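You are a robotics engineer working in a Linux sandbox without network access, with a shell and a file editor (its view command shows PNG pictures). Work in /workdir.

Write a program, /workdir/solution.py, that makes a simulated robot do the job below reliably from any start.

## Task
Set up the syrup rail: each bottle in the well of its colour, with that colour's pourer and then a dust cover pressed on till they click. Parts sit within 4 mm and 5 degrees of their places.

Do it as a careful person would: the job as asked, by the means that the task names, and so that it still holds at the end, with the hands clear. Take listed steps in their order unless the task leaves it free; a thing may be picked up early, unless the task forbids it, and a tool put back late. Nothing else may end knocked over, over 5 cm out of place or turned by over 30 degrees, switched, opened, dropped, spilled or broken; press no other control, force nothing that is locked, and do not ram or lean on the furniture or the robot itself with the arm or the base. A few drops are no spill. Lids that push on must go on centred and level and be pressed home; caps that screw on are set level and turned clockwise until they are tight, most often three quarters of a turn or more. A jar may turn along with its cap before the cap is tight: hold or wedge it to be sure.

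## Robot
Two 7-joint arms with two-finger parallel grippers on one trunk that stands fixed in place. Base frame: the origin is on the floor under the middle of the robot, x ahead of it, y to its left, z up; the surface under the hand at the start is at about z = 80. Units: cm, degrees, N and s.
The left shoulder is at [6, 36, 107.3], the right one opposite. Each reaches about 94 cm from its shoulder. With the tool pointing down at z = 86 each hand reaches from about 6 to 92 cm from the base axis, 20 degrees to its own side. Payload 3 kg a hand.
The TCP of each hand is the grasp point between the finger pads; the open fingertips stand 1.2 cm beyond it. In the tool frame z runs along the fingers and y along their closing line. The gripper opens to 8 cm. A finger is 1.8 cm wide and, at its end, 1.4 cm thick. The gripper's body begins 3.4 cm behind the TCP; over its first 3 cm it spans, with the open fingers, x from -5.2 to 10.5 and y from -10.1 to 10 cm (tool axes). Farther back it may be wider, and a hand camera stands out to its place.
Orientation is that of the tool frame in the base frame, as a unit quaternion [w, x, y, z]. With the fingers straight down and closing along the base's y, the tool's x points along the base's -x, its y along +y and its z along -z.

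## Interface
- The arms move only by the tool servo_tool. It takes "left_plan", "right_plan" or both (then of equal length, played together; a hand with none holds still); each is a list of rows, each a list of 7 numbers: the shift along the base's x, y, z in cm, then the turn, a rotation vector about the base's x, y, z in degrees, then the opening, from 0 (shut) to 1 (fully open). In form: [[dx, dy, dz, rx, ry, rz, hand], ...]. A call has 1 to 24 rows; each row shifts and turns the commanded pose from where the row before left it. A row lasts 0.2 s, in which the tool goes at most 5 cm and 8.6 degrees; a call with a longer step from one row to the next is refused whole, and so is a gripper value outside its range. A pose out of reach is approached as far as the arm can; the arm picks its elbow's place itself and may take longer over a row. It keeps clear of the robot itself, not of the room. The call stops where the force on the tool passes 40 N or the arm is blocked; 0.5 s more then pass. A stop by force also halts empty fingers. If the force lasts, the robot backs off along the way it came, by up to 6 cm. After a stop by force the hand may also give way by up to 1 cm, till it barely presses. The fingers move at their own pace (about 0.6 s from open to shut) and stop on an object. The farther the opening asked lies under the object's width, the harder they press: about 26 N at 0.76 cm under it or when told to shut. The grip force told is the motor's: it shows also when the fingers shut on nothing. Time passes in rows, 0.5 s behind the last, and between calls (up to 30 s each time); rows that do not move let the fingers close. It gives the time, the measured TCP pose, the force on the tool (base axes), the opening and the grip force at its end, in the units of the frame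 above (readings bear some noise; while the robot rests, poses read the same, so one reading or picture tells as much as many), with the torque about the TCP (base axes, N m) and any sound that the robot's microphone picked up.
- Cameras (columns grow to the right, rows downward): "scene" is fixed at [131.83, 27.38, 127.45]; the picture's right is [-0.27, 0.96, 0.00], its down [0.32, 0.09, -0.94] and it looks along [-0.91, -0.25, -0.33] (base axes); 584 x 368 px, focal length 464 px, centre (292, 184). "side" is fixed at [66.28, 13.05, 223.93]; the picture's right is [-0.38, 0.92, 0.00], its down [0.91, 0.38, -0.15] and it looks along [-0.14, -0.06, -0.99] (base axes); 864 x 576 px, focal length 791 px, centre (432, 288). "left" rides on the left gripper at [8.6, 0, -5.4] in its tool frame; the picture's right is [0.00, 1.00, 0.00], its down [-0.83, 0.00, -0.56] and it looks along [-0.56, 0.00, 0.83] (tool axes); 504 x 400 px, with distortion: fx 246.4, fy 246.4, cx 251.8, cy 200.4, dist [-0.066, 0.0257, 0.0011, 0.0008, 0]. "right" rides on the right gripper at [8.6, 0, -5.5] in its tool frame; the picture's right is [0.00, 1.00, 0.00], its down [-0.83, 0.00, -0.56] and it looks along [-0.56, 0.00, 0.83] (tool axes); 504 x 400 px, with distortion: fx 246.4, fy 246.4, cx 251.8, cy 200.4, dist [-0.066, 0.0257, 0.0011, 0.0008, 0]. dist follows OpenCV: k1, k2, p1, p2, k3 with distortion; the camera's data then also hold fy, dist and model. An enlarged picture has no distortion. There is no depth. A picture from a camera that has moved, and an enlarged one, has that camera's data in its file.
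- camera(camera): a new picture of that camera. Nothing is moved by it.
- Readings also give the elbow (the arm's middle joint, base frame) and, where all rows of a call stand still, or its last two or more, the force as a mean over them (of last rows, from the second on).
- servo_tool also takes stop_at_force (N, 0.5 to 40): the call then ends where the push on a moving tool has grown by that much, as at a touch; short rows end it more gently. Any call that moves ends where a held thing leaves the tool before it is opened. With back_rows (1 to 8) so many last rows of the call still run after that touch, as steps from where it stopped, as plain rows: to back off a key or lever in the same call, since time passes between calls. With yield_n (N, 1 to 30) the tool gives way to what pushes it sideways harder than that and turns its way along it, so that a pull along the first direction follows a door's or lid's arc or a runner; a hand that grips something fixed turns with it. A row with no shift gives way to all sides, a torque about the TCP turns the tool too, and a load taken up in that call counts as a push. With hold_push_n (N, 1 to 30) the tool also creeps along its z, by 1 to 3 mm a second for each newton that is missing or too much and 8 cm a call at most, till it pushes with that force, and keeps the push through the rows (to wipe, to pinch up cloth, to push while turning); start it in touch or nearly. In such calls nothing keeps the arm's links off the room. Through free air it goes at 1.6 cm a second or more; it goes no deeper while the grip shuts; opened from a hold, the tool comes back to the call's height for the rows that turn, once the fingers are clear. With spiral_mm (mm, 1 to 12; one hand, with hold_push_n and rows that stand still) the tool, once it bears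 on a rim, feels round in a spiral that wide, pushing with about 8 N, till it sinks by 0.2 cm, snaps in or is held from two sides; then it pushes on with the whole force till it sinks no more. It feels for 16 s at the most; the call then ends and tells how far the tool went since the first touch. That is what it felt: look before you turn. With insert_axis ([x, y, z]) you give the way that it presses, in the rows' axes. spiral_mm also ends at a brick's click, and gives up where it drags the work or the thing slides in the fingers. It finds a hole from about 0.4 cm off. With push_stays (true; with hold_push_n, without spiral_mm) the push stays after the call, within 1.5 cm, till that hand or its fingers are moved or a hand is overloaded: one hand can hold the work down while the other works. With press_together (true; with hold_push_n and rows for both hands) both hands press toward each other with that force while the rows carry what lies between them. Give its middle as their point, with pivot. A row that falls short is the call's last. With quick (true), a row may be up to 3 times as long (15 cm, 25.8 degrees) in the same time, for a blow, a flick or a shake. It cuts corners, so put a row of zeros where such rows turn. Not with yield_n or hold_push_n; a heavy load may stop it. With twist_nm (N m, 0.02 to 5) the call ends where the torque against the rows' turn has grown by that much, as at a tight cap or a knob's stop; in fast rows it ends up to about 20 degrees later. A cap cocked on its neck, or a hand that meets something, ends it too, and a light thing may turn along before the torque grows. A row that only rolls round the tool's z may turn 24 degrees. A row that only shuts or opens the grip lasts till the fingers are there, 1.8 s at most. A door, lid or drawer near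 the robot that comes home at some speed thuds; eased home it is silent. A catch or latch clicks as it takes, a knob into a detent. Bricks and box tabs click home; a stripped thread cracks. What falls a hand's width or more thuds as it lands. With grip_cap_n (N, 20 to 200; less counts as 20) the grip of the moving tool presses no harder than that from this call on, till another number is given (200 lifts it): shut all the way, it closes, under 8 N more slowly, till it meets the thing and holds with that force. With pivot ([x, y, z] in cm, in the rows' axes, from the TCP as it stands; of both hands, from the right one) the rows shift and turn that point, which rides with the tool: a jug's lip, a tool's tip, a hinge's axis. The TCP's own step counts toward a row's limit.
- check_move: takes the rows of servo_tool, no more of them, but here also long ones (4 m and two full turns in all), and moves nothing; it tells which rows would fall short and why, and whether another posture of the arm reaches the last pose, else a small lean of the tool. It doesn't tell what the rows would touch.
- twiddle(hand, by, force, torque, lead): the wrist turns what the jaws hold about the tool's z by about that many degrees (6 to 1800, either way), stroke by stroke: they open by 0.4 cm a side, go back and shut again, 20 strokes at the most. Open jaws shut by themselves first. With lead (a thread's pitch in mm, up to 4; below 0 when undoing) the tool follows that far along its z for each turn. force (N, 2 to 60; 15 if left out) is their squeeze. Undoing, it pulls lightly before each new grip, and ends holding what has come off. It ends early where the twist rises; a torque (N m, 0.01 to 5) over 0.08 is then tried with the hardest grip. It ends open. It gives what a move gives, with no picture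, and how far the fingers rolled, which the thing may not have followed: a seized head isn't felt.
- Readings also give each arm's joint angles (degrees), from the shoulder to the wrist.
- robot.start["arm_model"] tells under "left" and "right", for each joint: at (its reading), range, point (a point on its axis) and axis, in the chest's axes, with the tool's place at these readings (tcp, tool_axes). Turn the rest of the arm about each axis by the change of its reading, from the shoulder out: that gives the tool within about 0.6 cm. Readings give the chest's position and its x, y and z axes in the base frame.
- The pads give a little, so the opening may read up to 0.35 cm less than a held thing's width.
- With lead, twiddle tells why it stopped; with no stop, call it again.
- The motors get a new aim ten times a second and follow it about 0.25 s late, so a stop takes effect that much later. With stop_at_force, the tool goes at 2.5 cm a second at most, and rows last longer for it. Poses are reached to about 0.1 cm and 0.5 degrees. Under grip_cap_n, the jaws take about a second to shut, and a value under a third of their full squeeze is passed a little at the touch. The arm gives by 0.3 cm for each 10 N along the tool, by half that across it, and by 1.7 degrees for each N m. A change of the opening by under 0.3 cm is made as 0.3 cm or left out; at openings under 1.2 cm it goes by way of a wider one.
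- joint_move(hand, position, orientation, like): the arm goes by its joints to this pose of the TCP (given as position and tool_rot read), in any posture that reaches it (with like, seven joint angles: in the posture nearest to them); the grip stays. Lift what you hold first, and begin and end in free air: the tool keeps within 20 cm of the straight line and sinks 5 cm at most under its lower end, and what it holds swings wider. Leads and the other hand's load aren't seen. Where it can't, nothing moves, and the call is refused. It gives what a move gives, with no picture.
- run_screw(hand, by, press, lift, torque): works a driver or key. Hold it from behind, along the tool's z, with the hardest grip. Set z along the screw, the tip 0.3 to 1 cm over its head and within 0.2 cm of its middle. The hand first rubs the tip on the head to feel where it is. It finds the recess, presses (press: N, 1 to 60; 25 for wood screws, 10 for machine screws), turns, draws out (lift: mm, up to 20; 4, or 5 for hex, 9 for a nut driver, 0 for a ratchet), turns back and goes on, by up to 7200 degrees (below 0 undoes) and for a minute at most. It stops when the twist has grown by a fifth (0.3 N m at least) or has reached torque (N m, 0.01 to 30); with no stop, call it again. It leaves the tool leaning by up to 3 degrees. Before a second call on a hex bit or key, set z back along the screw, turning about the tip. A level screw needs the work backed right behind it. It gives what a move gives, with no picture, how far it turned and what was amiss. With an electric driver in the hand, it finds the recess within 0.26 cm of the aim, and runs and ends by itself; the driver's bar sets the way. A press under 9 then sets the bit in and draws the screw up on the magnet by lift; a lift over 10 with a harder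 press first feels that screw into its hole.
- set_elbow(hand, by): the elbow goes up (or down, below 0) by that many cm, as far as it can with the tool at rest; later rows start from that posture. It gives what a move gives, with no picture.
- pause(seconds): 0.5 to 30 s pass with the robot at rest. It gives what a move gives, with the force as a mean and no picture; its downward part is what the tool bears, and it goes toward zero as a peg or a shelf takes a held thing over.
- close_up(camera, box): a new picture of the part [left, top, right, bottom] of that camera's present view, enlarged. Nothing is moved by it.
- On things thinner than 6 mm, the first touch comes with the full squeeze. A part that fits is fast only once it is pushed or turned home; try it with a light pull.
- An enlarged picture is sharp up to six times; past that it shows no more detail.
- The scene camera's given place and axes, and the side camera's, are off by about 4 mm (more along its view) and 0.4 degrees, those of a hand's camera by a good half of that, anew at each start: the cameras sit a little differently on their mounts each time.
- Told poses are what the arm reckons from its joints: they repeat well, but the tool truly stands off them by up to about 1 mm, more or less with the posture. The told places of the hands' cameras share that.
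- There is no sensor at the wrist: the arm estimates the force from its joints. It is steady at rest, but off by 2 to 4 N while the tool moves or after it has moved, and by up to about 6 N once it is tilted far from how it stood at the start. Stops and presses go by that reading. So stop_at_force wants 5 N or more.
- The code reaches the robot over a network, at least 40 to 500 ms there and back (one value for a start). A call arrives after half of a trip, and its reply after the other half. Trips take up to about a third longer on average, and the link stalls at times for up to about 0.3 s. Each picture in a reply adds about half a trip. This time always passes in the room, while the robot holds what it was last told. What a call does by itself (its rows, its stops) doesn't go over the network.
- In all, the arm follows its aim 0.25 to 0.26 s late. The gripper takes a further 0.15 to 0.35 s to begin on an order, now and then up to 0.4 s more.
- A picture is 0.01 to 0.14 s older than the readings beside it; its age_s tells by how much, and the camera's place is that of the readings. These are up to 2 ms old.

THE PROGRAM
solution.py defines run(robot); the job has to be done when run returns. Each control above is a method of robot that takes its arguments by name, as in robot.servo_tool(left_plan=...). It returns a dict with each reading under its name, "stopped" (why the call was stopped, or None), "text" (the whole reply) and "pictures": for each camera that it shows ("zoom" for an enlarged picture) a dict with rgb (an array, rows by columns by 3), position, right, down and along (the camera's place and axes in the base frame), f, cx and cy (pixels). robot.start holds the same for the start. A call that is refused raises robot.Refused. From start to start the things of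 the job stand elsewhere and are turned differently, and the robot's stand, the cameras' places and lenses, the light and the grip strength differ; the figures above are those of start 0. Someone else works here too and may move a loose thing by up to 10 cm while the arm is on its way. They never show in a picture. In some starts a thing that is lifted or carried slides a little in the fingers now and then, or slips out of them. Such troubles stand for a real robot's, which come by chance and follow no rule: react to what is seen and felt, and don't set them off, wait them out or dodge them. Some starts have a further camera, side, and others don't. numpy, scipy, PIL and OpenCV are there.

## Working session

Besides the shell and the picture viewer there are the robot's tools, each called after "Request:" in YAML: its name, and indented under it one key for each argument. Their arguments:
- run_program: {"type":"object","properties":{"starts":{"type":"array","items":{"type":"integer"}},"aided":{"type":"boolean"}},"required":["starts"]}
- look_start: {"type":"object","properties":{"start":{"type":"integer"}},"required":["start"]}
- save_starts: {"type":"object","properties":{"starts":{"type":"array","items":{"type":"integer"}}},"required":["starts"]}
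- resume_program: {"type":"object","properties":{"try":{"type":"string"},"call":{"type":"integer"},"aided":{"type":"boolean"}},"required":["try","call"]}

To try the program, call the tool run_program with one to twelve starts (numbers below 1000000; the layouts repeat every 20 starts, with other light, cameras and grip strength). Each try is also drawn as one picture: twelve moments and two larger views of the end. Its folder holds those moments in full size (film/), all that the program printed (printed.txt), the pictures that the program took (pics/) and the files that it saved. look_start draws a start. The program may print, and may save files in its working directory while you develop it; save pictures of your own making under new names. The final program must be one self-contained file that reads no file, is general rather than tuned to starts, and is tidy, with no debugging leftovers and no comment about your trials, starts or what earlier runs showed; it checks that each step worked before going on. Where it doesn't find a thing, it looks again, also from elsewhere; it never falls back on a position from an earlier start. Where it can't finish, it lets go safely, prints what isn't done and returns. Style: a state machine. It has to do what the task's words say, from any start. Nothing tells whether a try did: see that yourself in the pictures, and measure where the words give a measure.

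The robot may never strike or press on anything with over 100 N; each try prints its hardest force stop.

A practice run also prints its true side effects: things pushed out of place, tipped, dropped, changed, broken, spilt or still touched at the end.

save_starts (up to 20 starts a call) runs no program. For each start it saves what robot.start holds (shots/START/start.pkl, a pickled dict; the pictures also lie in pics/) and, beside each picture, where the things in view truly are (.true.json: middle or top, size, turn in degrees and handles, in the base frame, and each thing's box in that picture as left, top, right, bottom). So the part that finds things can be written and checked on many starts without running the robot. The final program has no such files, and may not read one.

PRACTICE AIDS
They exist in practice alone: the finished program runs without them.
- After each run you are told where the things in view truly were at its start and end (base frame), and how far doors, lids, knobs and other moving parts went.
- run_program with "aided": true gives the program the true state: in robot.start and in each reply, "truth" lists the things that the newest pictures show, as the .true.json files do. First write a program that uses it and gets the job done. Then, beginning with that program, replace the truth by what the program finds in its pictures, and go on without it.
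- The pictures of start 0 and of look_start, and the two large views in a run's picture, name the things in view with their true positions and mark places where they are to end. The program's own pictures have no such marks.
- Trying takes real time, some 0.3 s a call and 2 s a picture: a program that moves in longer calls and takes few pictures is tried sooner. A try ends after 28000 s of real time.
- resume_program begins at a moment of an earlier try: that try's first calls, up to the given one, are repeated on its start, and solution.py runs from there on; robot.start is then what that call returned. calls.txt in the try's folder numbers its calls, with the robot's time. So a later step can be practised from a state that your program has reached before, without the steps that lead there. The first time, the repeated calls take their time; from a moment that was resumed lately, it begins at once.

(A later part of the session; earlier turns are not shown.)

Request:
run_program:
  starts: [0,1,2,3,4,5,6,7,13,17]
  aided: true

```text
start 0: the program ran to its end; ended at 366 s after 180 calls; force stops 0; side effects: none; picture: runs/008_start0/film.png
truly, at the start (base frame, cm): syrup rail middle [62.5, 4.8, 82.3], turned -94.0 degrees; grenadine syrup bottle middle [59.6, 32.9, 89.6], turned -78.0 degrees; honey syrup bottle middle [49.9, 41.1, 89.6], turned -98.0 degrees; mint syrup bottle middle [58.9, 41.8, 89.6], turned -81.0 degrees; violet syrup bottle middle [50.6, 32.2, 89.6], turned -90.0 degrees; red pourer middle [52.5, -33.2, 85.3], turned -76.0 degrees; clear dust cover middle [57.8, -19.5, 84.9], turned -76.0 degrees; yellow pourer middle [49.6, -21.5, 85.3], turned -76.0 degrees; clear dust cover middle [59.3, -25.3, 84.9],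 turned -76.0 degrees; green pourer middle [53.9, -39.0, 85.3], turned -76.0 degrees; clear dust cover middle [60.7, -31.1, 84.9], turned -76.0 degrees; purple pourer middle [51.0, -27.3, 85.3], turned -76.0 degrees; clear dust cover middle [62.2, -36.9, 84.9], turned -76.0 degrees; pourer board middle [56.1, -29.2, 81.7], turned -76.0 degrees; syrup bottle board middle [54.7, 37.0, 80.4], turned -86.0 degrees; shot glass middle [73.0, -38.0, 83.0], turned -90.0 degrees
truly, at the end (base frame, cm): syrup rail middle [62.5, 4.8, 82.3], turned -94.0 degrees; grenadine syrup bottle middle [63.2, 16.7, 89.5], turned -84.0 degrees; honey syrup bottle middle [62.8, 8.8, 89.5], turned -120.0 degrees; mint syrup bottle middle [62.2, 0.8, 89.5], turned -108.0 degrees; violet syrup bottle middle [61.6, -7.1, 89.5], turned -110.0 degrees; red pourer middle [63.2, 16.7, 100.1], turned -52.0 degrees; clear dust cover middle [63.2, 16.7, 100.8], turned -52.0 degrees; yellow pourer middle [62.8, 8.8, 100.1], turned -56.0 degrees; clear dust cover middle [62.8, 8.8, 100.8], turned -56.0 degrees; green pourer middle [62.2, 0.8, 100.1], turned -60.0 degrees; clear dust cover middle [62.2, 0.8, 100.8], turned -60.0 degrees; purple pourer middle [61.6, -7.1, 100.1], turned -65.0 degrees; clear dust cover middle [61.6, -7.1, 100.8], turned -65.0 degrees; bottle cap middle [71.5, 46.4, 91.6], turned -80.0 degrees; small shaker cap middle [92.5, -16.3, 93.4], turned -112.0 degrees; ice cube middle [92.3, -1.0, 91.7], turned -94.0 degrees
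urple pourer ([61.8, -6.9, 105.0], -65.0, 0, 101.1)
      bottle ([61.7, -7.1, 89.5], -110.0, 0, 80.8)
above 232.0 [61.47, -7.12, 103.93] F [-2.5, -1.6, 0.7] gap 0.81   
down 235.7 [61.51, -7.08, 101.41] F [-1.3, -0.1, 1.6] gap 0.81 row 15 (right hand): the force on the tool changed by as mu  
down 237.9 [61.51, -7.07, 101.28] F [-2.1, -0.9, 1.5] gap 0.81 row 7 (right hand): the force on the tool changed by as muc snap 
     before cover ([57.8, -19.5, 84.9], -76.0, 0, 80.9)
grip 251.1 [57.57, -19.54, 87.71] F [-0.8, -1.0, -1.3] gap 3.39   
over 260.9 [63.27, 16.42, 111.83] F [-1.0, 1.1, -1.0] gap 3.39   
     over cover ([63.5, 16.6, 109.0], -52.0, 1, 105.0)
      pourer ([63.2, 16.7, 100.1], -52.0, 0, 96.1)
above 265.1 [63.05, 16.47, 107.17] F [-1.2, -1.0, -0.5] gap 3.39   
down 270.0 [63.04, 16.55, 103.52] F [-1.5, 1.1, 0.3] gap 3.39 row 21 (right hand): the force on the tool changed by as mu snap 
     before cover ([59.3, -25.3, 84.9], -76.0, 0, 80.9)
grip 285.2 [59.19, -25.38, 87.88] F [-0.3, 0.2, 0.0] gap 3.42   
over 292.6 [62.62, 8.69, 111.81] F [-1.3, -1.0, -0.2] gap 3.42   
     over cover ([62.8, 8.7, 108.9], -56.0, 0, 104.8)
      pourer ([62.9, 8.8, 100.1], -56.0, 0, 96.1)
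above 296.7 [62.79, 8.77, 107.35] F [-2.2, -1.1, 0.0] gap 3.42   
down 301.3 [62.69, 8.82, 103.7] F [-1.4, -1.0, -1.9] gap 3.42 row 19 (right hand): the force on the tool changed by as mu snap 
     before cover ([60.7, -31.1, 84.9], -76.0, 0, 80.9)
grip 315.2 [60.48, -31.21, 87.85] F [-0.5, -0.4, -0.3] gap 3.39   
over 322.4 [62.09, 0.93, 111.87] F [-2.0, -1.4, 0.4] gap 3.39   
     over cover ([62.3, 1.0, 108.9], -60.0, 0, 104.9)
      pourer ([62.2, 0.9, 100.1], -60.0, 0, 96.1)
above 326.5 [62.01, 0.82, 107.3] F [-0.7, -1.3, -1.7] gap 3.39   
down 331.0 [62.07, 0.83, 103.78] F [-0.9, -1.1, 2.0] gap 3.39 row 18 (right hand): the force on the tool changed by as mu  
down 333.4 [62.02, 0.83, 103.66] F [-0.2, -0.8, 0.7] gap 3.39 row 8 (right hand): the force on the tool changed by as muc snap 
     before cover ([62.2, -36.9, 84.9], -76.0, 0, 80.9)
grip 346.9 [62.09, -36.92, 87.84] F [-2.0, -1.7, 0.5] gap 3.42   
over 354.0 [61.54, -6.88, 111.89] F [-1.1, -1.4, 0.4] gap 3.42   
     over cover ([61.6, -6.9, 109.0], -65.0, 1, 104.9)
      pourer ([61.6, -7.1, 100.1], -65.0, 0, 96.1)
above 358.1 [61.51, -7.14, 107.26] F [-1.0, -1.2, 0.3] gap 3.42   
down 362.6 [61.54, -7.03, 103.66] F [-3.6, -1.6, 0.1] gap 3.42 row 19 (right hand): the force on the tool changed by as mu snap

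start 1: the program ran to its end; ended at 407 s after 181 calls; force stops 0; side effects: none; picture: runs/008_start1/film.png
truly, at the start (base frame, cm): syrup rail middle [62.0, 6.5, 82.3], turned -77.0 degrees; grenadine syrup bottle middle [58.6, 31.9, 89.6], turned -86.0 degrees; honey syrup bottle middle [50.2, 41.5, 89.6], turned -106.0 degrees; mint syrup bottle middle [59.2, 40.9, 89.6], turned -89.0 degrees; violet syrup bottle middle [49.6, 32.5, 89.6], turned -98.0 degrees; red pourer middle [53.5, -30.0, 85.3], turned -79.0 degrees; clear dust cover middle [59.5, -16.5, 84.9], turned -79.0 degrees; yellow pourer middle [51.1, -18.2, 85.3], turned -79.0 degrees; clear dust cover middle [60.7, -22.4, 84.9], turned -79.0 degrees; green pourer middle [54.7, -35.9, 85.3], turned -79.0 degrees; clear dust cover middle [61.9, -28.3, 84.9], turned -79.0 degrees; purple pourer middle [52.3, -24.1, 85.3], turned -79.0 degrees; clear dust cover middle [63.1, -34.2, 84.9], turned -79.0 degrees; bottle cap middle [90.1, 33.6, 111.2], turned -102.0 degrees; pourer board middle [57.3, -26.2, 81.7], turned -79.0 degrees; green liqueur bottle middle [90.1, 33.6, 96.7], turned -102.0 degrees
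truly, at the end (base frame, cm): syrup rail middle [62.0, 6.5, 82.3], turned -77.0 degrees; grenadine syrup bottle middle [59.4, 18.2, 89.5], turned -91.0 degrees; honey syrup bottle middle [61.1, 10.4, 89.5], turned -128.0 degrees; mint syrup bottle middle [62.9, 2.7, 89.5], turned -114.0 degrees; violet syrup bottle middle [64.6, -5.1, 89.5], turned -118.0 degrees; red pourer middle [59.4, 18.2, 100.1], turned -49.0 degrees; clear dust cover middle [59.4, 18.2, 100.8], turned -49.0 degrees; yellow pourer middle [61.1, 10.4, 100.1], turned -54.0 degrees; clear dust cover middle [61.1, 10.4, 100.8], turned -54.0 degrees; green pourer middle [62.9, 2.7, 100.1], turned -59.0 degrees; clear dust cover middle [62.9, 2.7, 100.8], turned -59.0 degrees; purple pourer middle [64.6, -5.1, 100.1], turned -65.0 degrees; clear dust cover middle [64.6, -5.1, 100.8], turned -64.0 degrees; ice cube middle [92.3, -1.0, 91.7], turned -94.0 degrees; ice cube middle [92.0, 1.2, 91.7], turned -91.0 degrees; small shaker cap middle [92.5, -16.3, 93.4], turned -112.0 degrees
ove 253.9 [64.44, -5.13, 104.02] F [-1.2, 1.5, 0.6] gap 0.82   
down 257.9 [64.48, -5.19, 101.47] F [0.4, -0.5, 2.0] gap 0.82 row 15 (right hand): the force on the tool changed by as mu  
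down 260.6 [64.53, -5.13, 101.34] F [-1.3, -0.9, 4.9] gap 0.82 row 9 (right hand): the force on the tool changed by as muc snap 
     before cover ([59.5, -16.5, 84.9], -79.0, 0, 80.9)
grip 275.8 [59.31, -16.63, 87.91] F [-2.5, -0.4, 5.6] gap 3.4   
over 283.9 [59.26, 17.79, 111.79] F [-1.2, -0.2, 1.2] gap 3.4   
     over cover ([59.4, 17.8, 108.9], -49.0, 1, 104.8)
      pourer ([59.5, 18.2, 100.1], -49.0, 0, 96.1)
above 288.7 [59.35, 18.17, 107.36] F [-1.9, 1.7, 1.4] gap 3.4   
down 293.8 [59.39, 18.15, 103.83] F [-1.1, -0.9, 2.2] gap 3.4 row 21 (right hand): the force on the tool changed by as mu  
down 296.9 [59.45, 18.09, 103.7] F [-1.4, 0.4, 2.0] gap 3.4 row 9 (right hand): the force on the tool changed by as muc snap 
     before cover ([60.7, -22.4, 84.9], -79.0, 0, 80.9)
grip 313.8 [60.55, -22.5, 87.87] F [-1.1, -0.3, 2.4] gap 3.41   
over 321.7 [60.99, 10.25, 111.92] F [0.9, -0.8, -0.3] gap 3.41   
     over cover ([61.1, 10.3, 109.0], -54.0, 0, 104.9)
      pourer ([61.2, 10.5, 100.1], -54.0, 0, 96.1)
above 326.3 [61.07, 10.42, 107.29] F [-1.0, 0.6, 2.8] gap 3.41   
down 331.3 [61.14, 10.44, 103.69] F [-0.9, -1.4, 0.1] gap 3.4 row 21 (right hand): the force on the tool changed by as mu snap 
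     before cover ([61.9, -28.3, 84.9], -79.0, 0, 80.9)
grip 350.5 [61.85, -28.38, 87.78] F [-1.3, -0.3, 2.8] gap 3.42   
over 358.3 [62.76, 2.73, 111.83] F [-0.5, 0.2, 0.5] gap 3.42   
     over cover ([62.8, 2.7, 109.0], -59.0, 0, 104.9)
      pourer ([63.0, 2.7, 100.1], -59.0, 0, 96.1)
above 362.9 [62.95, 2.78, 107.3] F [0.6, 0.0, 4.1] gap 3.42   
down 367.8 [62.91, 2.76, 103.61] F [-0.7, 0.4, -0.1] gap 3.42 row 20 (right hand): the force on the tool changed by as mu snap 
     before cover ([63.1, -34.2, 84.9], -79.0, 0, 80.9)
grip 382.7 [62.97, -34.28, 87.82] F [-1.5, 0.1, 2.0] gap 3.41   
over 390.5 [64.46, -4.95, 111.94] F [-2.5, -0.5, 0.0] gap 3.4   
     over cover ([64.6, -5.0, 109.0], -64.0, 0, 105.0)
      pourer ([64.6, -5.2, 100.1], -65.0, 0, 96.1)
above 395.1 [64.45, -5.12, 107.19] F [0.0, -0.6, 1.8] gap 3.4   
down 399.8 [64.47, -5.11, 103.75] F [-1.6, -0.1, 1.9] gap 3.4 row 19 (right hand): the force on the tool changed by as mu  
down 402.2 [64.48, -5.11, 103.64] F [-1.9, 0.4, 1.7] gap 3.4 row 7 (right hand): the force on the tool changed by as muc snap

start 2: the program ran to its end; ended at 355 s after 182 calls; force stops 0; side effects: none; picture: runs/008_start2/film.png
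truly, at the start (base frame, cm): syrup rail middle [60.0, 6.1, 82.3], turned -91.0 degrees; grenadine syrup bottle middle [62.4, 30.1, 89.6], turned -82.0 degrees; honey syrup bottle middle [53.4, 39.0, 89.6], turned -102.0 degrees; mint syrup bottle middle [62.4, 39.1, 89.6], turned -85.0 degrees; violet syrup bottle middle [53.4, 30.0, 89.6], turned -94.0 degrees; red pourer middle [51.3, -28.8, 85.3], turned -111.0 degrees; clear dust cover middle [63.6, -20.7, 84.9], turned -111.0 degrees; yellow pourer middle [55.7, -17.6, 85.3], turned -111.0 degrees; clear dust cover middle [61.4, -26.3, 84.9], turned -111.0 degrees; green pourer middle [49.1, -34.4, 85.3], turned -111.0 degrees; clear dust cover middle [59.2, -31.9, 84.9], turned -111.0 degrees; purple pourer middle [53.5, -23.2, 85.3], turned -111.0 degrees; clear dust cover middle [57.0, -37.5, 84.9], turned -111.0 degrees; pourer board middle [56.6, -27.6, 81.7], turned -111.0 degrees; syrup bottle board middle [57.9, 34.5, 80.4], turned -90.0 degrees; bottle cap middle [71.5, 46.4, 91.6], turned -80.0 degrees
truly, at the end (base frame, cm): syrup rail middle [60.0, 6.1, 82.3], turned -91.0 degrees; grenadine syrup bottle middle [60.1, 18.1, 89.5], turned -85.0 degrees; honey syrup bottle middle [60.0, 10.1, 89.5], turned -122.0 degrees; mint syrup bottle middle [59.8, 2.1, 89.5], turned -110.0 degrees; violet syrup bottle middle [59.7, -5.9, 89.5], turned -114.0 degrees; red pourer middle [60.1, 18.1, 100.1], turned -50.0 degrees; clear dust cover middle [60.1, 18.1, 100.8], turned -51.0 degrees; yellow pourer middle [60.0, 10.1, 100.1], turned -54.0 degrees; clear dust cover middle [60.0, 10.1, 100.8], turned -54.0 degrees; green pourer middle [59.8, 2.1, 100.1], turned -59.0 degrees; clear dust cover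 middle [59.8, 2.1, 100.8], turned -59.0 degrees; purple pourer middle [59.7, -5.9, 100.1], turned -64.0 degrees; clear dust cover middle [59.7, -5.9, 100.8], turned -64.0 degrees; bottle cap middle [71.5, 46.4, 91.6], turned -80.0 degrees; pourer board middle [56.6, -27.6, 81.7], turned -111.0 degrees; ice cube middle [92.0, 1.1, 91.7], turned -91.0 degrees
 gap 0.84 row 15 (right hand): the force on the tool changed by as mu  
down 225.1 [59.77, -5.79, 101.27] F [-0.2, 0.5, 3.1] gap 0.84 row 9 (right hand): the force on the tool changed by as muc snap 
     before cover ([63.6, -20.7, 84.9], -111.0, 0, 80.9)
grip 238.9 [63.48, -20.66, 87.74] F [-0.7, 0.2, 1.6] gap 3.38   
over 246.3 [60.09, 17.66, 111.92] F [1.0, 0.6, 0.7] gap 3.38   
     over cover ([60.2, 17.8, 109.2], -51.0, 0, 105.1)
      pourer ([60.2, 18.1, 100.1], -50.0, 0, 96.1)
above 250.2 [60.0, 17.96, 107.16] F [1.9, 1.4, 2.1] gap 3.38   
down 254.8 [60.07, 17.95, 103.65] F [-0.8, -0.3, 3.2] gap 3.38 row 20 (right hand): the force on the tool changed by as mu  
down 257.7 [60.06, 17.99, 103.54] F [0.2, 1.3, 2.3] gap 3.38 row 9 (right hand): the force on the tool changed by as muc snap 
     before cover ([61.4, -26.3, 84.9], -111.0, 0, 80.9)
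grip 271.3 [61.22, -26.27, 87.86] F [-0.7, -1.8, 2.5] gap 3.38   
over 278.8 [60.03, 9.86, 111.92] F [0.1, 2.0, 1.2] gap 3.38   
     over cover ([60.2, 10.0, 109.0], -54.0, 0, 105.0)
      pourer ([60.0, 10.1, 100.1], -54.0, 0, 96.1)
above 282.6 [59.77, 9.96, 107.23] F [0.6, 0.9, 1.7] gap 3.38   
down 287.2 [59.82, 9.98, 103.77] F [0.1, 1.5, 2.2] gap 3.38 row 19 (right hand): the force on the tool changed by as mu  
down 289.8 [59.8, 9.95, 103.66] F [0.2, 1.4, 2.6] gap 3.38 row 9 (right hand): the force on the tool changed by as muc snap 
     before cover ([59.2, -31.9, 84.9], -111.0, 0, 80.9)
grip 303.2 [59.03, -31.74, 87.83] F [-0.4, 1.8, 1.0] gap 3.38   
over 310.6 [59.87, 2.13, 111.86] F [-0.2, 1.1, 1.0] gap 3.38   
     over cover ([60.0, 2.2, 109.0], -59.0, 1, 104.9)
      pourer ([59.9, 2.2, 100.1], -59.0, 0, 96.1)
above 314.4 [59.73, 2.06, 107.24] F [0.1, 1.9, 2.4] gap 3.38   
down 319.1 [59.72, 2.12, 103.75] F [0.7, 0.0, 2.7] gap 3.38 row 20 (right hand): the force on the tool changed by as mu  
down 321.6 [59.73, 2.06, 103.66] F [1.8, 0.8, 0.9] gap 3.38 row 9 (right hand): the force on the tool changed by as muc snap 
     before cover ([57.0, -37.5, 84.9], -111.0, 0, 80.9)
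grip 336.1 [56.92, -37.42, 87.85] F [-0.3, -0.7, 1.8] gap 3.42   
over 343.2 [59.72, -5.61, 111.94] F [-0.4, 0.1, 0.2] gap 3.42   
     over cover ([59.9, -5.5, 109.1], -64.0, 0, 105.0)
      pourer ([59.8, -5.8, 100.1], -64.0, 0, 96.1)
above 347.1 [59.64, -5.96, 107.33] F [0.0, 1.7, 1.7] gap 3.42   
down 351.7 [59.62, -5.88, 103.64] F [-1.7, 1.1, 0.7] gap 3.42 row 19 (right hand): the force on the tool changed by as mu snap

start 3: the program ran to its end; ended at 369 s after 181 calls; force stops 0; side effects: none; picture: runs/008_start3/film.png
truly, at the start (base frame, cm): syrup rail middle [62.7, 4.4, 82.3], turned -115.0 degrees; grenadine syrup bottle middle [59.2, 32.6, 89.6], turned -78.0 degrees; honey syrup bottle middle [49.6, 41.0, 89.6], turned -98.0 degrees; mint syrup bottle middle [58.6, 41.6, 89.6], turned -81.0 degrees; violet syrup bottle middle [50.2, 32.0, 89.6], turned -90.0 degrees; red pourer middle [47.7, -32.8, 85.3], turned -90.0 degrees; clear dust cover middle [56.1, -20.8, 84.9], turned -90.0 degrees; yellow pourer middle [47.6, -20.8, 85.3], turned -90.0 degrees; clear dust cover middle [56.1, -26.8, 84.9], turned -90.0 degrees; green pourer middle [47.7, -38.8, 85.3], turned -90.0 degrees; clear dust cover middle [56.2, -32.8, 84.9], turned -90.0 degrees; purple pourer middle [47.6, -26.8, 85.3], turned -90.0 degrees; clear dust cover middle [56.2, -38.8, 84.9], turned -90.0 degrees; pourer board middle [52.1, -29.8, 81.7], turned -90.0 degrees; bottle cap middle [90.1, 33.6, 111.2], turned -102.0 degrees; shot glass middle [73.0, -38.0, 83.0], turned -90.0 degrees
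truly, at the end (base frame, cm): syrup rail middle [62.7, 4.4, 82.3], turned -115.0 degrees; grenadine syrup bottle middle [67.8, 15.3, 89.5], turned -85.0 degrees; honey syrup bottle middle [64.3, 7.9, 89.5], turned -120.0 degrees; mint syrup bottle middle [61.1, 0.7, 89.5], turned -108.0 degrees; violet syrup bottle middle [57.7, -6.6, 89.5], turned -112.0 degrees; red pourer middle [67.8, 15.3, 100.1], turned -54.0 degrees; clear dust cover middle [67.8, 15.3, 100.8], turned -53.0 degrees; yellow pourer middle [64.3, 7.9, 100.1], turned -57.0 degrees; clear dust cover middle [64.3, 7.9, 100.8], turned -57.0 degrees; green pourer middle [61.1, 0.7, 100.1], turned -60.0 degrees; clear dust cover middle [61.1, 0.7, 100.8], turned -60.0 degrees; purple pourer middle [57.7, -6.6, 100.1], turned -63.0 degrees; clear dust cover middle [57.7, -6.6, 100.8], turned -63.0 degrees; bottle cap middle [71.5, 46.4, 91.6], turned -80.0 degrees; syrup bottle board middle [54.4, 36.8, 80.4], turned -86.0 degrees; pourer board middle [52.1, -29.8, 81.7], turned -90.0 degrees
 0, 101.0)
      bottle ([57.7, -6.5, 89.5], -112.0, 0, 80.8)
above 231.5 [57.53, -6.54, 104.0] F [-0.6, -1.8, -0.1] gap 0.83   
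down 235.2 [57.56, -6.49, 101.52] F [0.7, -2.2, 1.7] gap 0.83 row 15 (right hand): the force on the tool changed by as mu  
down 237.7 [57.61, -6.52, 101.38] F [0.0, -2.5, 0.9] gap 0.83 row 9 (right hand): the force on the tool changed by as muc snap 
     before cover ([56.1, -20.8, 84.9], -90.0, 0, 80.9)
grip 249.8 [55.92, -20.76, 87.88] F [0.7, -0.8, -0.2] gap 3.4   
over 258.0 [67.47, 14.9, 111.75] F [0.9, -1.2, 0.5] gap 3.4   
     over cover ([67.7, 14.9, 108.8], -54.0, 0, 104.8)
      pourer ([67.7, 15.2, 100.1], -54.0, 0, 96.1)
above 262.7 [67.51, 15.2, 107.35] F [1.2, 0.4, -0.5] gap 3.4   
down 267.6 [67.49, 15.2, 103.79] F [0.6, -1.5, 1.0] gap 3.4 row 21 (right hand): the force on the tool changed by as mu  
down 270.1 [67.52, 15.21, 103.65] F [-0.9, -1.9, 26.2] gap 3.4  snap 
     before cover ([56.1, -26.8, 84.9], -90.0, 0, 80.9)
grip 285.6 [55.89, -26.79, 87.86] F [0.2, 0.6, -0.1] gap 3.39   
over 293.0 [64.14, 7.84, 111.9] F [0.3, -1.0, -1.0] gap 3.39   
     over cover ([64.4, 8.0, 109.0], -57.0, 0, 104.9)
      pourer ([64.4, 7.9, 100.1], -57.0, 0, 96.1)
above 297.0 [64.11, 7.76, 107.31] F [0.7, 0.0, 0.5] gap 3.39   
down 302.0 [64.16, 7.74, 103.66] F [0.9, -0.3, -3.3] gap 3.39 row 21 (right hand): the force on the tool changed by as mu snap 
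     before cover ([56.2, -32.8, 84.9], -90.0, 0, 80.9)
grip 315.9 [55.99, -32.77, 87.85] F [-0.3, 0.8, -0.4] gap 3.4   
over 323.5 [60.95, 0.83, 111.94] F [2.1, -0.6, -2.5] gap 3.4   
     over cover ([61.2, 0.8, 109.0], -60.0, 0, 104.9)
      pourer ([61.2, 0.7, 100.1], -60.0, 0, 96.1)
above 327.5 [60.98, 0.68, 107.33] F [2.1, 0.0, -0.3] gap 3.4   
down 332.3 [61.0, 0.71, 103.67] F [2.6, -0.2, -2.1] gap 3.4 row 20 (right hand): the force on the tool changed by as mu snap 
     before cover ([56.2, -38.8, 84.9], -90.0, 0, 80.9)
grip 346.8 [56.04, -38.81, 87.85] F [0.2, 0.7, -0.4] gap 3.42   
over 354.1 [57.61, -6.27, 111.87] F [-0.2, -0.2, -0.5] gap 3.42   
     over cover ([57.8, -6.3, 109.0], -63.0, 1, 104.9)
      pourer ([57.7, -6.6, 100.1], -63.0, 0, 96.1)
above 358.1 [57.52, -6.61, 107.31] F [0.1, -0.5, 0.7] gap 3.4   
down 362.7 [57.58, -6.62, 103.79] F [-0.4, -1.9, -0.5] gap 3.4 row 19 (right hand): the force on the tool changed by as mu  
down 365.2 [57.67, -6.67, 103.66] F [-0.8, -1.5, -0.3] gap 3.4 row 9 (right hand): the force on the tool changed by as muc snap

start 4: the program ran to its end; ended at 337 s after 176 calls; force stops 0; side effects: none; picture: runs/008_start4/film.png
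truly, at the start (base frame, cm): syrup rail middle [69.5, 6.1, 82.3], turned -91.0 degrees; grenadine syrup bottle middle [58.5, 30.4, 89.6], turned -87.0 degrees; honey syrup bottle middle [50.3, 40.1, 89.6], turned -107.0 degrees; mint syrup bottle middle [59.2, 39.3, 89.6], turned -90.0 degrees; violet syrup bottle middle [49.5, 31.1, 89.6], turned -99.0 degrees; red pourer middle [51.8, -29.2, 85.3], turned -93.0 degrees; clear dust cover middle [61.0, -17.8, 84.9], turned -93.0 degrees; yellow pourer middle [52.5, -17.3, 85.3], turned -93.0 degrees; clear dust cover middle [60.6, -23.8, 84.9], turned -93.0 degrees; green pourer middle [51.4, -35.2, 85.3], turned -93.0 degrees; clear dust cover middle [60.3, -29.7, 84.9], turned -93.0 degrees; purple pourer middle [52.1, -23.2, 85.3], turned -93.0 degrees; clear dust cover middle [59.9, -35.7, 84.9], turned -93.0 degrees; syrup bottle board middle [54.4, 35.2, 80.4], turned -95.0 degrees; pourer board middle [56.5, -26.5, 81.7], turned -93.0 degrees; bottle cap middle [71.5, 46.4, 91.6], turned -80.0 degrees
truly, at the end (base frame, cm): syrup rail middle [69.5, 6.1, 82.3], turned -91.0 degrees; grenadine syrup bottle middle [69.9, 18.1, 89.5], turned -87.0 degrees; honey syrup bottle middle [69.7, 10.1, 89.5], turned -124.0 degrees; mint syrup bottle middle [69.4, 2.2, 89.5], turned -111.0 degrees; violet syrup bottle middle [69.3, -5.8, 89.5], turned -115.0 degrees; red pourer middle [69.9, 18.1, 100.1], turned -54.0 degrees; clear dust cover middle [69.9, 18.1, 100.8], turned -54.0 degrees; yellow pourer middle [69.7, 10.1, 100.1], turned -59.0 degrees; clear dust cover middle [69.7, 10.1, 100.8], turned -58.0 degrees; green pourer middle [69.4, 2.2, 100.1], turned -63.0 degrees; clear dust cover middle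 [69.4, 2.2, 100.8], turned -62.0 degrees; purple pourer middle [69.3, -5.8, 100.1], turned -67.0 degrees; clear dust cover middle [60.2, -42.2, 82.1], turned 151.0 degrees; shot glass middle [73.0, -38.0, 83.0], turned -90.0 degrees; pourer board middle [56.4, -26.5, 81.7], turned -93.0 degrees; highball glass middle [82.0, -46.0, 87.3], turned -90.0 degrees
lift 207.4 [52.03, -23.26, 90.5] F [-0.7, 1.6, -2.1] gap 0.81   
over 211.8 [69.2, -5.59, 106.21] F [-0.9, 1.8, -1.7] gap 0.81   
[20.2, 15.3, 5.7, 110.7, -6.5, 24.4, -172.7]
     over purple pourer ([69.3, -5.5, 104.9], -67.0, 0, 101.0)
      bottle ([69.2, -5.8, 89.5], -115.0, 0, 80.8)
above 213.4 [69.06, -5.91, 104.08] F [-0.2, 1.4, 0.1] gap 0.81   
down 217.3 [69.09, -5.87, 101.48] F [-0.8, 0.7, 1.0] gap 0.81 row 16 (right hand): the force on the tool changed by as mu  
down 219.7 [69.12, -5.85, 101.35] F [-2.8, -0.2, 28.6] gap 0.81  snap 
     before cover ([61.0, -17.8, 84.9], -93.0, 0, 80.9)
grip 233.7 [60.89, -17.76, 87.81] F [-0.4, 1.7, -1.5] gap 3.42   
over 240.9 [69.54, 17.78, 111.89] F [0.0, 1.8, -1.6] gap 3.42   
     over cover ([69.6, 17.9, 109.0], -55.0, 0, 105.0)
      pourer ([69.8, 18.1, 100.1], -54.0, 0, 96.1)
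above 244.6 [69.69, 17.95, 107.13] F [-0.5, 1.9, -0.4] gap 3.42   
down 249.3 [69.72, 17.93, 103.73] F [1.4, 2.6, 1.2] gap 3.42 row 20 (right hand): the force on the tool changed by as mu  
down 251.7 [69.73, 17.99, 103.58] F [-0.2, 0.3, 27.3] gap 3.42  snap 
     before cover ([60.6, -23.8, 84.9], -93.0, 0, 80.9)
grip 265.6 [60.49, -23.76, 87.82] F [-0.5, 1.6, -2.2] gap 3.42   
over 273.4 [69.48, 9.94, 111.85] F [0.1, 0.9, 0.4] gap 3.42   
     over cover ([69.6, 10.0, 109.0], -58.0, 0, 104.9)
      pourer ([69.7, 10.1, 100.1], -59.0, 0, 96.1)
above 277.1 [69.63, 10.02, 107.26] F [0.1, 2.5, -0.5] gap 3.42   
down 281.8 [69.61, 10.05, 103.75] F [-1.1, 0.0, 1.2] gap 3.42 row 20 (right hand): the force on the tool changed by as mu  
down 284.2 [69.61, 10.09, 103.6] F [-2.0, -0.1, 27.5] gap 3.42  snap 
     before cover ([60.3, -29.7, 84.9], -93.0, 0, 80.9)
grip 297.9 [60.16, -29.67, 87.8] F [-0.6, 1.9, 0.3] gap 3.42   
over 305.2 [69.37, 2.16, 111.89] F [-0.1, 1.7, 0.5] gap 3.42   
     over cover ([69.5, 2.2, 109.0], -63.0, 0, 105.0)
      pourer ([69.4, 2.2, 100.1], -63.0, 0, 96.1)
above 308.9 [69.25, 2.14, 107.21] F [-1.0, 2.6, -0.1] gap 3.42   
down 313.6 [69.23, 2.15, 103.71] F [-0.2, 2.4, 1.9] gap 3.42 row 20 (right hand): the force on the tool changed by as mu  
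down 316.0 [69.31, 2.16, 103.56] F [-1.8, -0.7, 28.6] gap 3.42  snap 
     before cover ([59.9, -35.7, 84.9], -93.0, 0, 80.9)
grip 330.8 [59.74, -35.76, 87.85] F [-1.4, 2.4, -1.8] gap 3.42   
None 334.5 [59.82, -35.7, 102.48] F [-1.2, 2.1, -0.4] gap 0.0 row 4 (right hand): the held thing left the tool; the comma  
     LOST cover ([69.4, 2.2, 100.8], -62.0, 0, 96.7)

start 5: the program ran to its end; ended at 352 s after 181 calls; force stops 0; side effects: none; picture: runs/008_start5/film.png
truly, at the start (base frame, cm): syrup rail middle [63.9, 5.4, 82.3], turned -77.0 degrees; grenadine syrup bottle middle [61.6, 32.5, 89.6], turned -83.0 degrees; honey syrup bottle middle [52.7, 41.7, 89.6], turned -103.0 degrees; mint syrup bottle middle [61.7, 41.5, 89.6], turned -86.0 degrees; violet syrup bottle middle [52.6, 32.7, 89.6], turned -95.0 degrees; red pourer middle [55.5, -33.2, 85.3], turned -94.0 degrees; clear dust cover middle [64.8, -21.8, 84.9], turned -94.0 degrees; yellow pourer middle [56.3, -21.2, 85.3], turned -94.0 degrees; clear dust cover middle [64.4, -27.8, 84.9], turned -94.0 degrees; green pourer middle [55.1, -39.2, 85.3], turned -94.0 degrees; clear dust cover middle [64.0, -33.8, 84.9], turned -94.0 degrees; purple pourer middle [55.9, -27.2, 85.3], turned -94.0 degrees; clear dust cover middle [63.6, -39.7, 84.9], turned -94.0 degrees; pourer board middle [60.2, -30.5, 81.7], turned -94.0 degrees; syrup bottle board middle [57.2, 37.1, 80.4], turned -91.0 degrees; shot glass middle [73.0, -38.0, 83.0], turned -90.0 degrees
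truly, at the end (base frame, cm): syrup rail middle [63.9, 5.4, 82.3], turned -77.0 degrees; grenadine syrup bottle middle [61.1, 17.0, 89.5], turned -91.0 degrees; honey syrup bottle middle [63.0, 9.3, 89.5], turned -131.0 degrees; mint syrup bottle middle [64.8, 1.6, 89.5], turned -112.0 degrees; violet syrup bottle middle [66.6, -6.2, 89.5], turned -113.0 degrees; red pourer middle [61.1, 17.0, 100.1], turned -50.0 degrees; clear dust cover middle [61.1, 17.0, 100.8], turned -50.0 degrees; yellow pourer middle [63.0, 9.3, 100.1], turned -55.0 degrees; clear dust cover middle [63.0, 9.3, 100.8], turned -55.0 degrees; green pourer middle [64.8, 1.6, 100.1], turned -60.0 degrees; clear dust cover middle [64.8, 1.6, 100.8], turned -60.0 degrees; purple pourer middle [66.6, -6.2, 100.1], turned -66.0 degrees; clear dust cover middle [66.6, -6.2, 100.8], turned -67.0 degrees; ice cube middle [92.3, -1.0, 91.7], turned -94.0 degrees; small shaker cap middle [92.5, -16.4, 93.4], turned -112.0 degrees; ice cube middle [92.0, 1.1, 91.7], turned -91.0 degrees
 pourer ([66.5, -6.0, 105.0], -66.0, 1, 101.0)
      bottle ([66.7, -6.1, 89.5], -113.0, 0, 80.8)
above 220.1 [66.63, -6.2, 104.07] F [-0.5, -0.5, -1.5] gap 0.83   
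down 223.9 [66.7, -6.16, 101.46] F [-1.2, -1.6, -0.5] gap 0.83 row 16 (right hand): the force on the tool changed by as mu  
down 226.2 [66.61, -6.18, 101.3] F [-2.1, -2.2, 27.8] gap 0.83  snap 
     before cover ([64.8, -21.8, 84.9], -94.0, 0, 80.9)
grip 239.1 [64.69, -21.82, 87.86] F [-1.0, -0.4, 0.1] gap 3.42   
over 246.4 [61.19, 16.72, 111.92] F [-0.7, 0.0, -2.8] gap 3.42   
     over cover ([61.2, 16.8, 109.1], -50.0, 1, 105.0)
      pourer ([61.1, 17.0, 100.1], -51.0, 0, 96.1)
above 250.2 [61.11, 16.9, 107.17] F [-1.0, -0.2, -0.9] gap 3.42   
down 254.9 [61.13, 16.95, 103.77] F [-0.8, -0.1, -0.4] gap 3.42 row 20 (right hand): the force on the tool changed by as mu  
down 257.4 [61.08, 16.96, 103.62] F [-0.9, -0.1, 28.4] gap 3.42  snap 
     before cover ([64.4, -27.8, 84.9], -94.0, 0, 80.9)
grip 271.5 [64.23, -27.76, 87.82] F [0.7, -1.3, -0.4] gap 3.42   
over 278.9 [62.97, 9.1, 111.84] F [-2.0, -0.7, -1.5] gap 3.4   
     over cover ([63.0, 9.2, 109.0], -55.0, 0, 104.9)
      pourer ([63.0, 9.2, 100.1], -55.0, 0, 96.1)
above 282.7 [62.95, 9.04, 107.21] F [-1.2, -0.3, -0.4] gap 3.4   
down 287.4 [63.04, 9.03, 103.65] F [-1.2, 0.2, -3.6] gap 3.4 row 20 (right hand): the force on the tool changed by as mu snap 
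     before cover ([64.0, -33.7, 84.9], -94.0, 0, 80.9)
grip 302.1 [63.88, -33.66, 87.86] F [-0.7, 0.4, -1.0] gap 3.42   
over 309.3 [64.59, 1.49, 111.94] F [-0.5, -0.9, -1.3] gap 3.42   
     over cover ([64.8, 1.6, 109.1], -60.0, 1, 105.0)
      pourer ([64.9, 1.6, 100.1], -60.0, 0, 96.1)
above 313.2 [64.73, 1.44, 107.26] F [-1.0, 0.1, -0.6] gap 3.4   
down 317.9 [64.72, 1.45, 103.63] F [-1.1, -0.8, -0.8] gap 3.4 row 20 (right hand): the force on the tool changed by as mu snap 
     before cover ([63.6, -39.7, 84.9], -94.0, 0, 80.9)
grip 331.1 [63.43, -39.72, 87.8] F [-0.9, -0.6, -1.2] gap 3.4   
over 338.3 [66.37, -5.92, 111.91] F [-1.7, -0.4, -2.0] gap 3.39   
     over cover ([66.6, -5.9, 109.1], -67.0, 0, 105.0)
      pourer ([66.7, -6.2, 100.1], -66.0, 0, 96.1)
above 342.1 [66.45, -6.27, 107.25] F [-1.9, -1.4, -0.4] gap 3.39   
down 346.8 [66.5, -6.26, 103.7] F [-1.5, -0.5, 0.3] gap 3.39 row 20 (right hand): the force on the tool changed by as mu  
down 349.5 [66.48, -6.32, 103.57] F [-1.2, 0.6, -1.0] gap 3.39 row 9 (right hand): the force on the tool changed by as muc snap

start 6: the program ran to its end; ended at 376 s after 179 calls; force stops 0; side effects: none; picture: runs/008_start6/film.png
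truly, at the start (base frame, cm): syrup rail middle [65.0, 3.4, 82.3], turned -93.0 degrees; grenadine syrup bottle middle [61.2, 30.4, 89.6], turned -73.0 degrees; honey syrup bottle middle [50.9, 38.0, 89.6], turned -93.0 degrees; mint syrup bottle middle [59.8, 39.3, 89.6], turned -76.0 degrees; violet syrup bottle middle [52.3, 29.1, 89.6], turned -85.0 degrees; red pourer middle [52.3, -30.9, 85.3], turned -102.0 degrees; clear dust cover middle [63.2, -21.0, 84.9], turned -102.0 degrees; yellow pourer middle [54.9, -19.2, 85.3], turned -102.0 degrees; clear dust cover middle [61.9, -26.9, 84.9], turned -102.0 degrees; green pourer middle [51.0, -36.8, 85.3], turned -102.0 degrees; clear dust cover middle [60.6, -32.7, 84.9], turned -102.0 degrees; purple pourer middle [53.6, -25.0, 85.3], turned -102.0 degrees; clear dust cover middle [59.3, -38.6, 84.9], turned -102.0 degrees; pourer board middle [57.3, -28.9, 81.7], turned -102.0 degrees; shot glass middle [73.0, -38.0, 83.0], turned -90.0 degrees; syrup bottle board middle [56.0, 34.2, 80.4], turned -81.0 degrees
truly, at the end (base frame, cm): syrup rail middle [65.0, 3.4, 82.3], turned -93.0 degrees; grenadine syrup bottle middle [65.6, 15.3, 89.5], turned -78.0 degrees; honey syrup bottle middle [65.1, 7.4, 89.5], turned -112.0 degrees; mint syrup bottle middle [64.8, -0.6, 89.5], turned -103.0 degrees; violet syrup bottle middle [64.4, -8.5, 89.5], turned -107.0 degrees; red pourer middle [65.6, 15.3, 100.1], turned -54.0 degrees; clear dust cover middle [65.6, 15.3, 100.8], turned -54.0 degrees; yellow pourer middle [65.1, 7.4, 100.1], turned -58.0 degrees; clear dust cover middle [65.1, 7.4, 100.8], turned -58.0 degrees; green pourer middle [64.8, -0.6, 100.1], turned -62.0 degrees; clear dust cover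 middle [64.8, -0.6, 100.8], turned -62.0 degrees; purple pourer middle [64.4, -8.5, 100.1], turned -68.0 degrees; clear dust cover middle [64.4, -8.5, 100.8], turned -69.0 degrees; small shaker cap middle [92.5, -16.4, 93.4], turned -112.0 degrees; ice cube middle [92.3, -1.0, 91.7], turned -94.0 degrees; bottle cap middle [71.5, 46.4, 91.6], turned -80.0 degrees
] F [0.7, 1.0, -0.6] gap 0.8   
over 238.2 [64.21, -8.3, 106.27] F [-0.4, -0.8, -0.3] gap 0.8   
[16.1, 6.3, 9.3, 123.3, -6.4, 20.5, -172.1]
     over purple pourer ([64.3, -8.3, 105.0], -68.0, 0, 101.1)
      bottle ([64.4, -8.5, 89.5], -107.0, 0, 80.8)
above 240.3 [64.33, -8.51, 104.01] F [-0.4, -0.6, 0.4] gap 0.8   
down 244.4 [64.38, -8.49, 101.3] F [-1.2, -0.5, -1.5] gap 0.8 row 16 (right hand): the force on the tool changed by as mu snap 
     before cover ([63.2, -21.0, 84.9], -102.0, 0, 80.9)
grip 257.7 [63.06, -21.0, 87.82] F [0.8, 1.4, 1.3] gap 3.44   
over 265.6 [65.43, 14.99, 111.93] F [0.1, -0.5, 0.1] gap 3.44   
     over cover ([65.5, 15.1, 109.1], -54.0, 0, 105.0)
      pourer ([65.6, 15.3, 100.1], -54.0, 0, 96.1)
above 270.0 [65.52, 15.21, 107.2] F [-1.0, 0.1, 0.0] gap 3.44   
down 274.9 [65.53, 15.2, 103.64] F [-0.8, 0.3, -0.9] gap 3.44 row 20 (right hand): the force on the tool changed by as mu snap 
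     before cover ([61.9, -26.9, 84.9], -102.0, 0, 80.9)
grip 289.5 [61.74, -26.86, 87.82] F [2.2, 0.1, -0.2] gap 3.4   
over 297.1 [65.12, 7.3, 111.86] F [0.3, -1.1, -0.3] gap 3.4   
     over cover ([65.2, 7.3, 109.0], -58.0, 0, 104.9)
      pourer ([65.1, 7.3, 100.1], -58.0, 0, 96.1)
above 301.6 [64.94, 7.29, 107.3] F [-0.2, 0.6, 1.0] gap 3.4   
down 306.6 [65.01, 7.27, 103.76] F [0.5, -1.1, 1.8] gap 3.4 row 20 (right hand): the force on the tool changed by as mu  
down 309.6 [64.98, 7.29, 103.63] F [0.6, -0.3, 0.9] gap 3.4 row 9 (right hand): the force on the tool changed by as muc snap 
     before cover ([60.6, -32.7, 84.9], -102.0, 0, 80.9)
grip 324.4 [60.48, -32.66, 87.84] F [0.3, 0.7, 0.1] gap 3.44   
over 331.9 [64.55, -0.53, 111.94] F [-0.4, 0.1, -0.3] gap 3.44   
     over cover ([64.7, -0.5, 109.1], -62.0, 0, 105.0)
      pourer ([64.8, -0.6, 100.1], -62.0, 0, 96.1)
above 336.4 [64.66, -0.6, 107.17] F [-1.0, -0.8, 0.0] gap 3.44   
down 341.2 [64.65, -0.62, 103.63] F [0.1, -0.1, 1.4] gap 3.4 row 19 (right hand): the force on the tool changed by as mu snap 
     before cover ([59.3, -38.6, 84.9], -102.0, 0, 80.9)
grip 355.7 [59.11, -38.49, 87.86] F [0.8, -0.3, 0.8] gap 3.4   
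over 363.3 [64.22, -8.4, 111.95] F [-0.3, -0.4, 0.6] gap 3.4   
     over cover ([64.4, -8.3, 109.0], -69.0, 0, 105.0)
      pourer ([64.4, -8.5, 100.1], -68.0, 0, 96.1)
above 367.8 [64.26, -8.58, 107.3] F [-0.6, 1.2, 0.3] gap 3.4   
down 372.6 [64.23, -8.6, 103.66] F [-2.1, 0.5, -0.8] gap 3.4 row 20 (right hand): the force on the tool changed by as mu snap

start 7: the program ran to its end; ended at 363 s after 182 calls; force stops 0; side effects: none; picture: runs/008_start7/film.png
truly, at the start (base frame, cm): syrup rail middle [59.3, 9.0, 82.3], turned -87.0 degrees; grenadine syrup bottle middle [61.5, 33.3, 89.6], turned -81.0 degrees; honey syrup bottle middle [52.3, 42.1, 89.6], turned -101.0 degrees; mint syrup bottle middle [61.3, 42.3, 89.6], turned -84.0 degrees; violet syrup bottle middle [52.5, 33.1, 89.6], turned -93.0 degrees; red pourer middle [49.2, -31.9, 85.3], turned -96.0 degrees; clear dust cover middle [59.0, -20.9, 84.9], turned -96.0 degrees; yellow pourer middle [50.6, -20.0, 85.3], turned -96.0 degrees; clear dust cover middle [58.4, -26.9, 84.9], turned -96.0 degrees; green pourer middle [48.6, -37.8, 85.3], turned -96.0 degrees; clear dust cover middle [57.7, -32.8, 84.9], turned -96.0 degrees; purple pourer middle [49.9, -25.9, 85.3], turned -96.0 degrees; clear dust cover middle [57.0, -38.8, 84.9], turned -96.0 degrees; syrup bottle board middle [56.9, 37.7, 80.4], turned -89.0 degrees; pourer board middle [54.1, -29.4, 81.7], turned -96.0 degrees; bottle cap middle [71.5, 46.4, 91.6], turned -80.0 degrees
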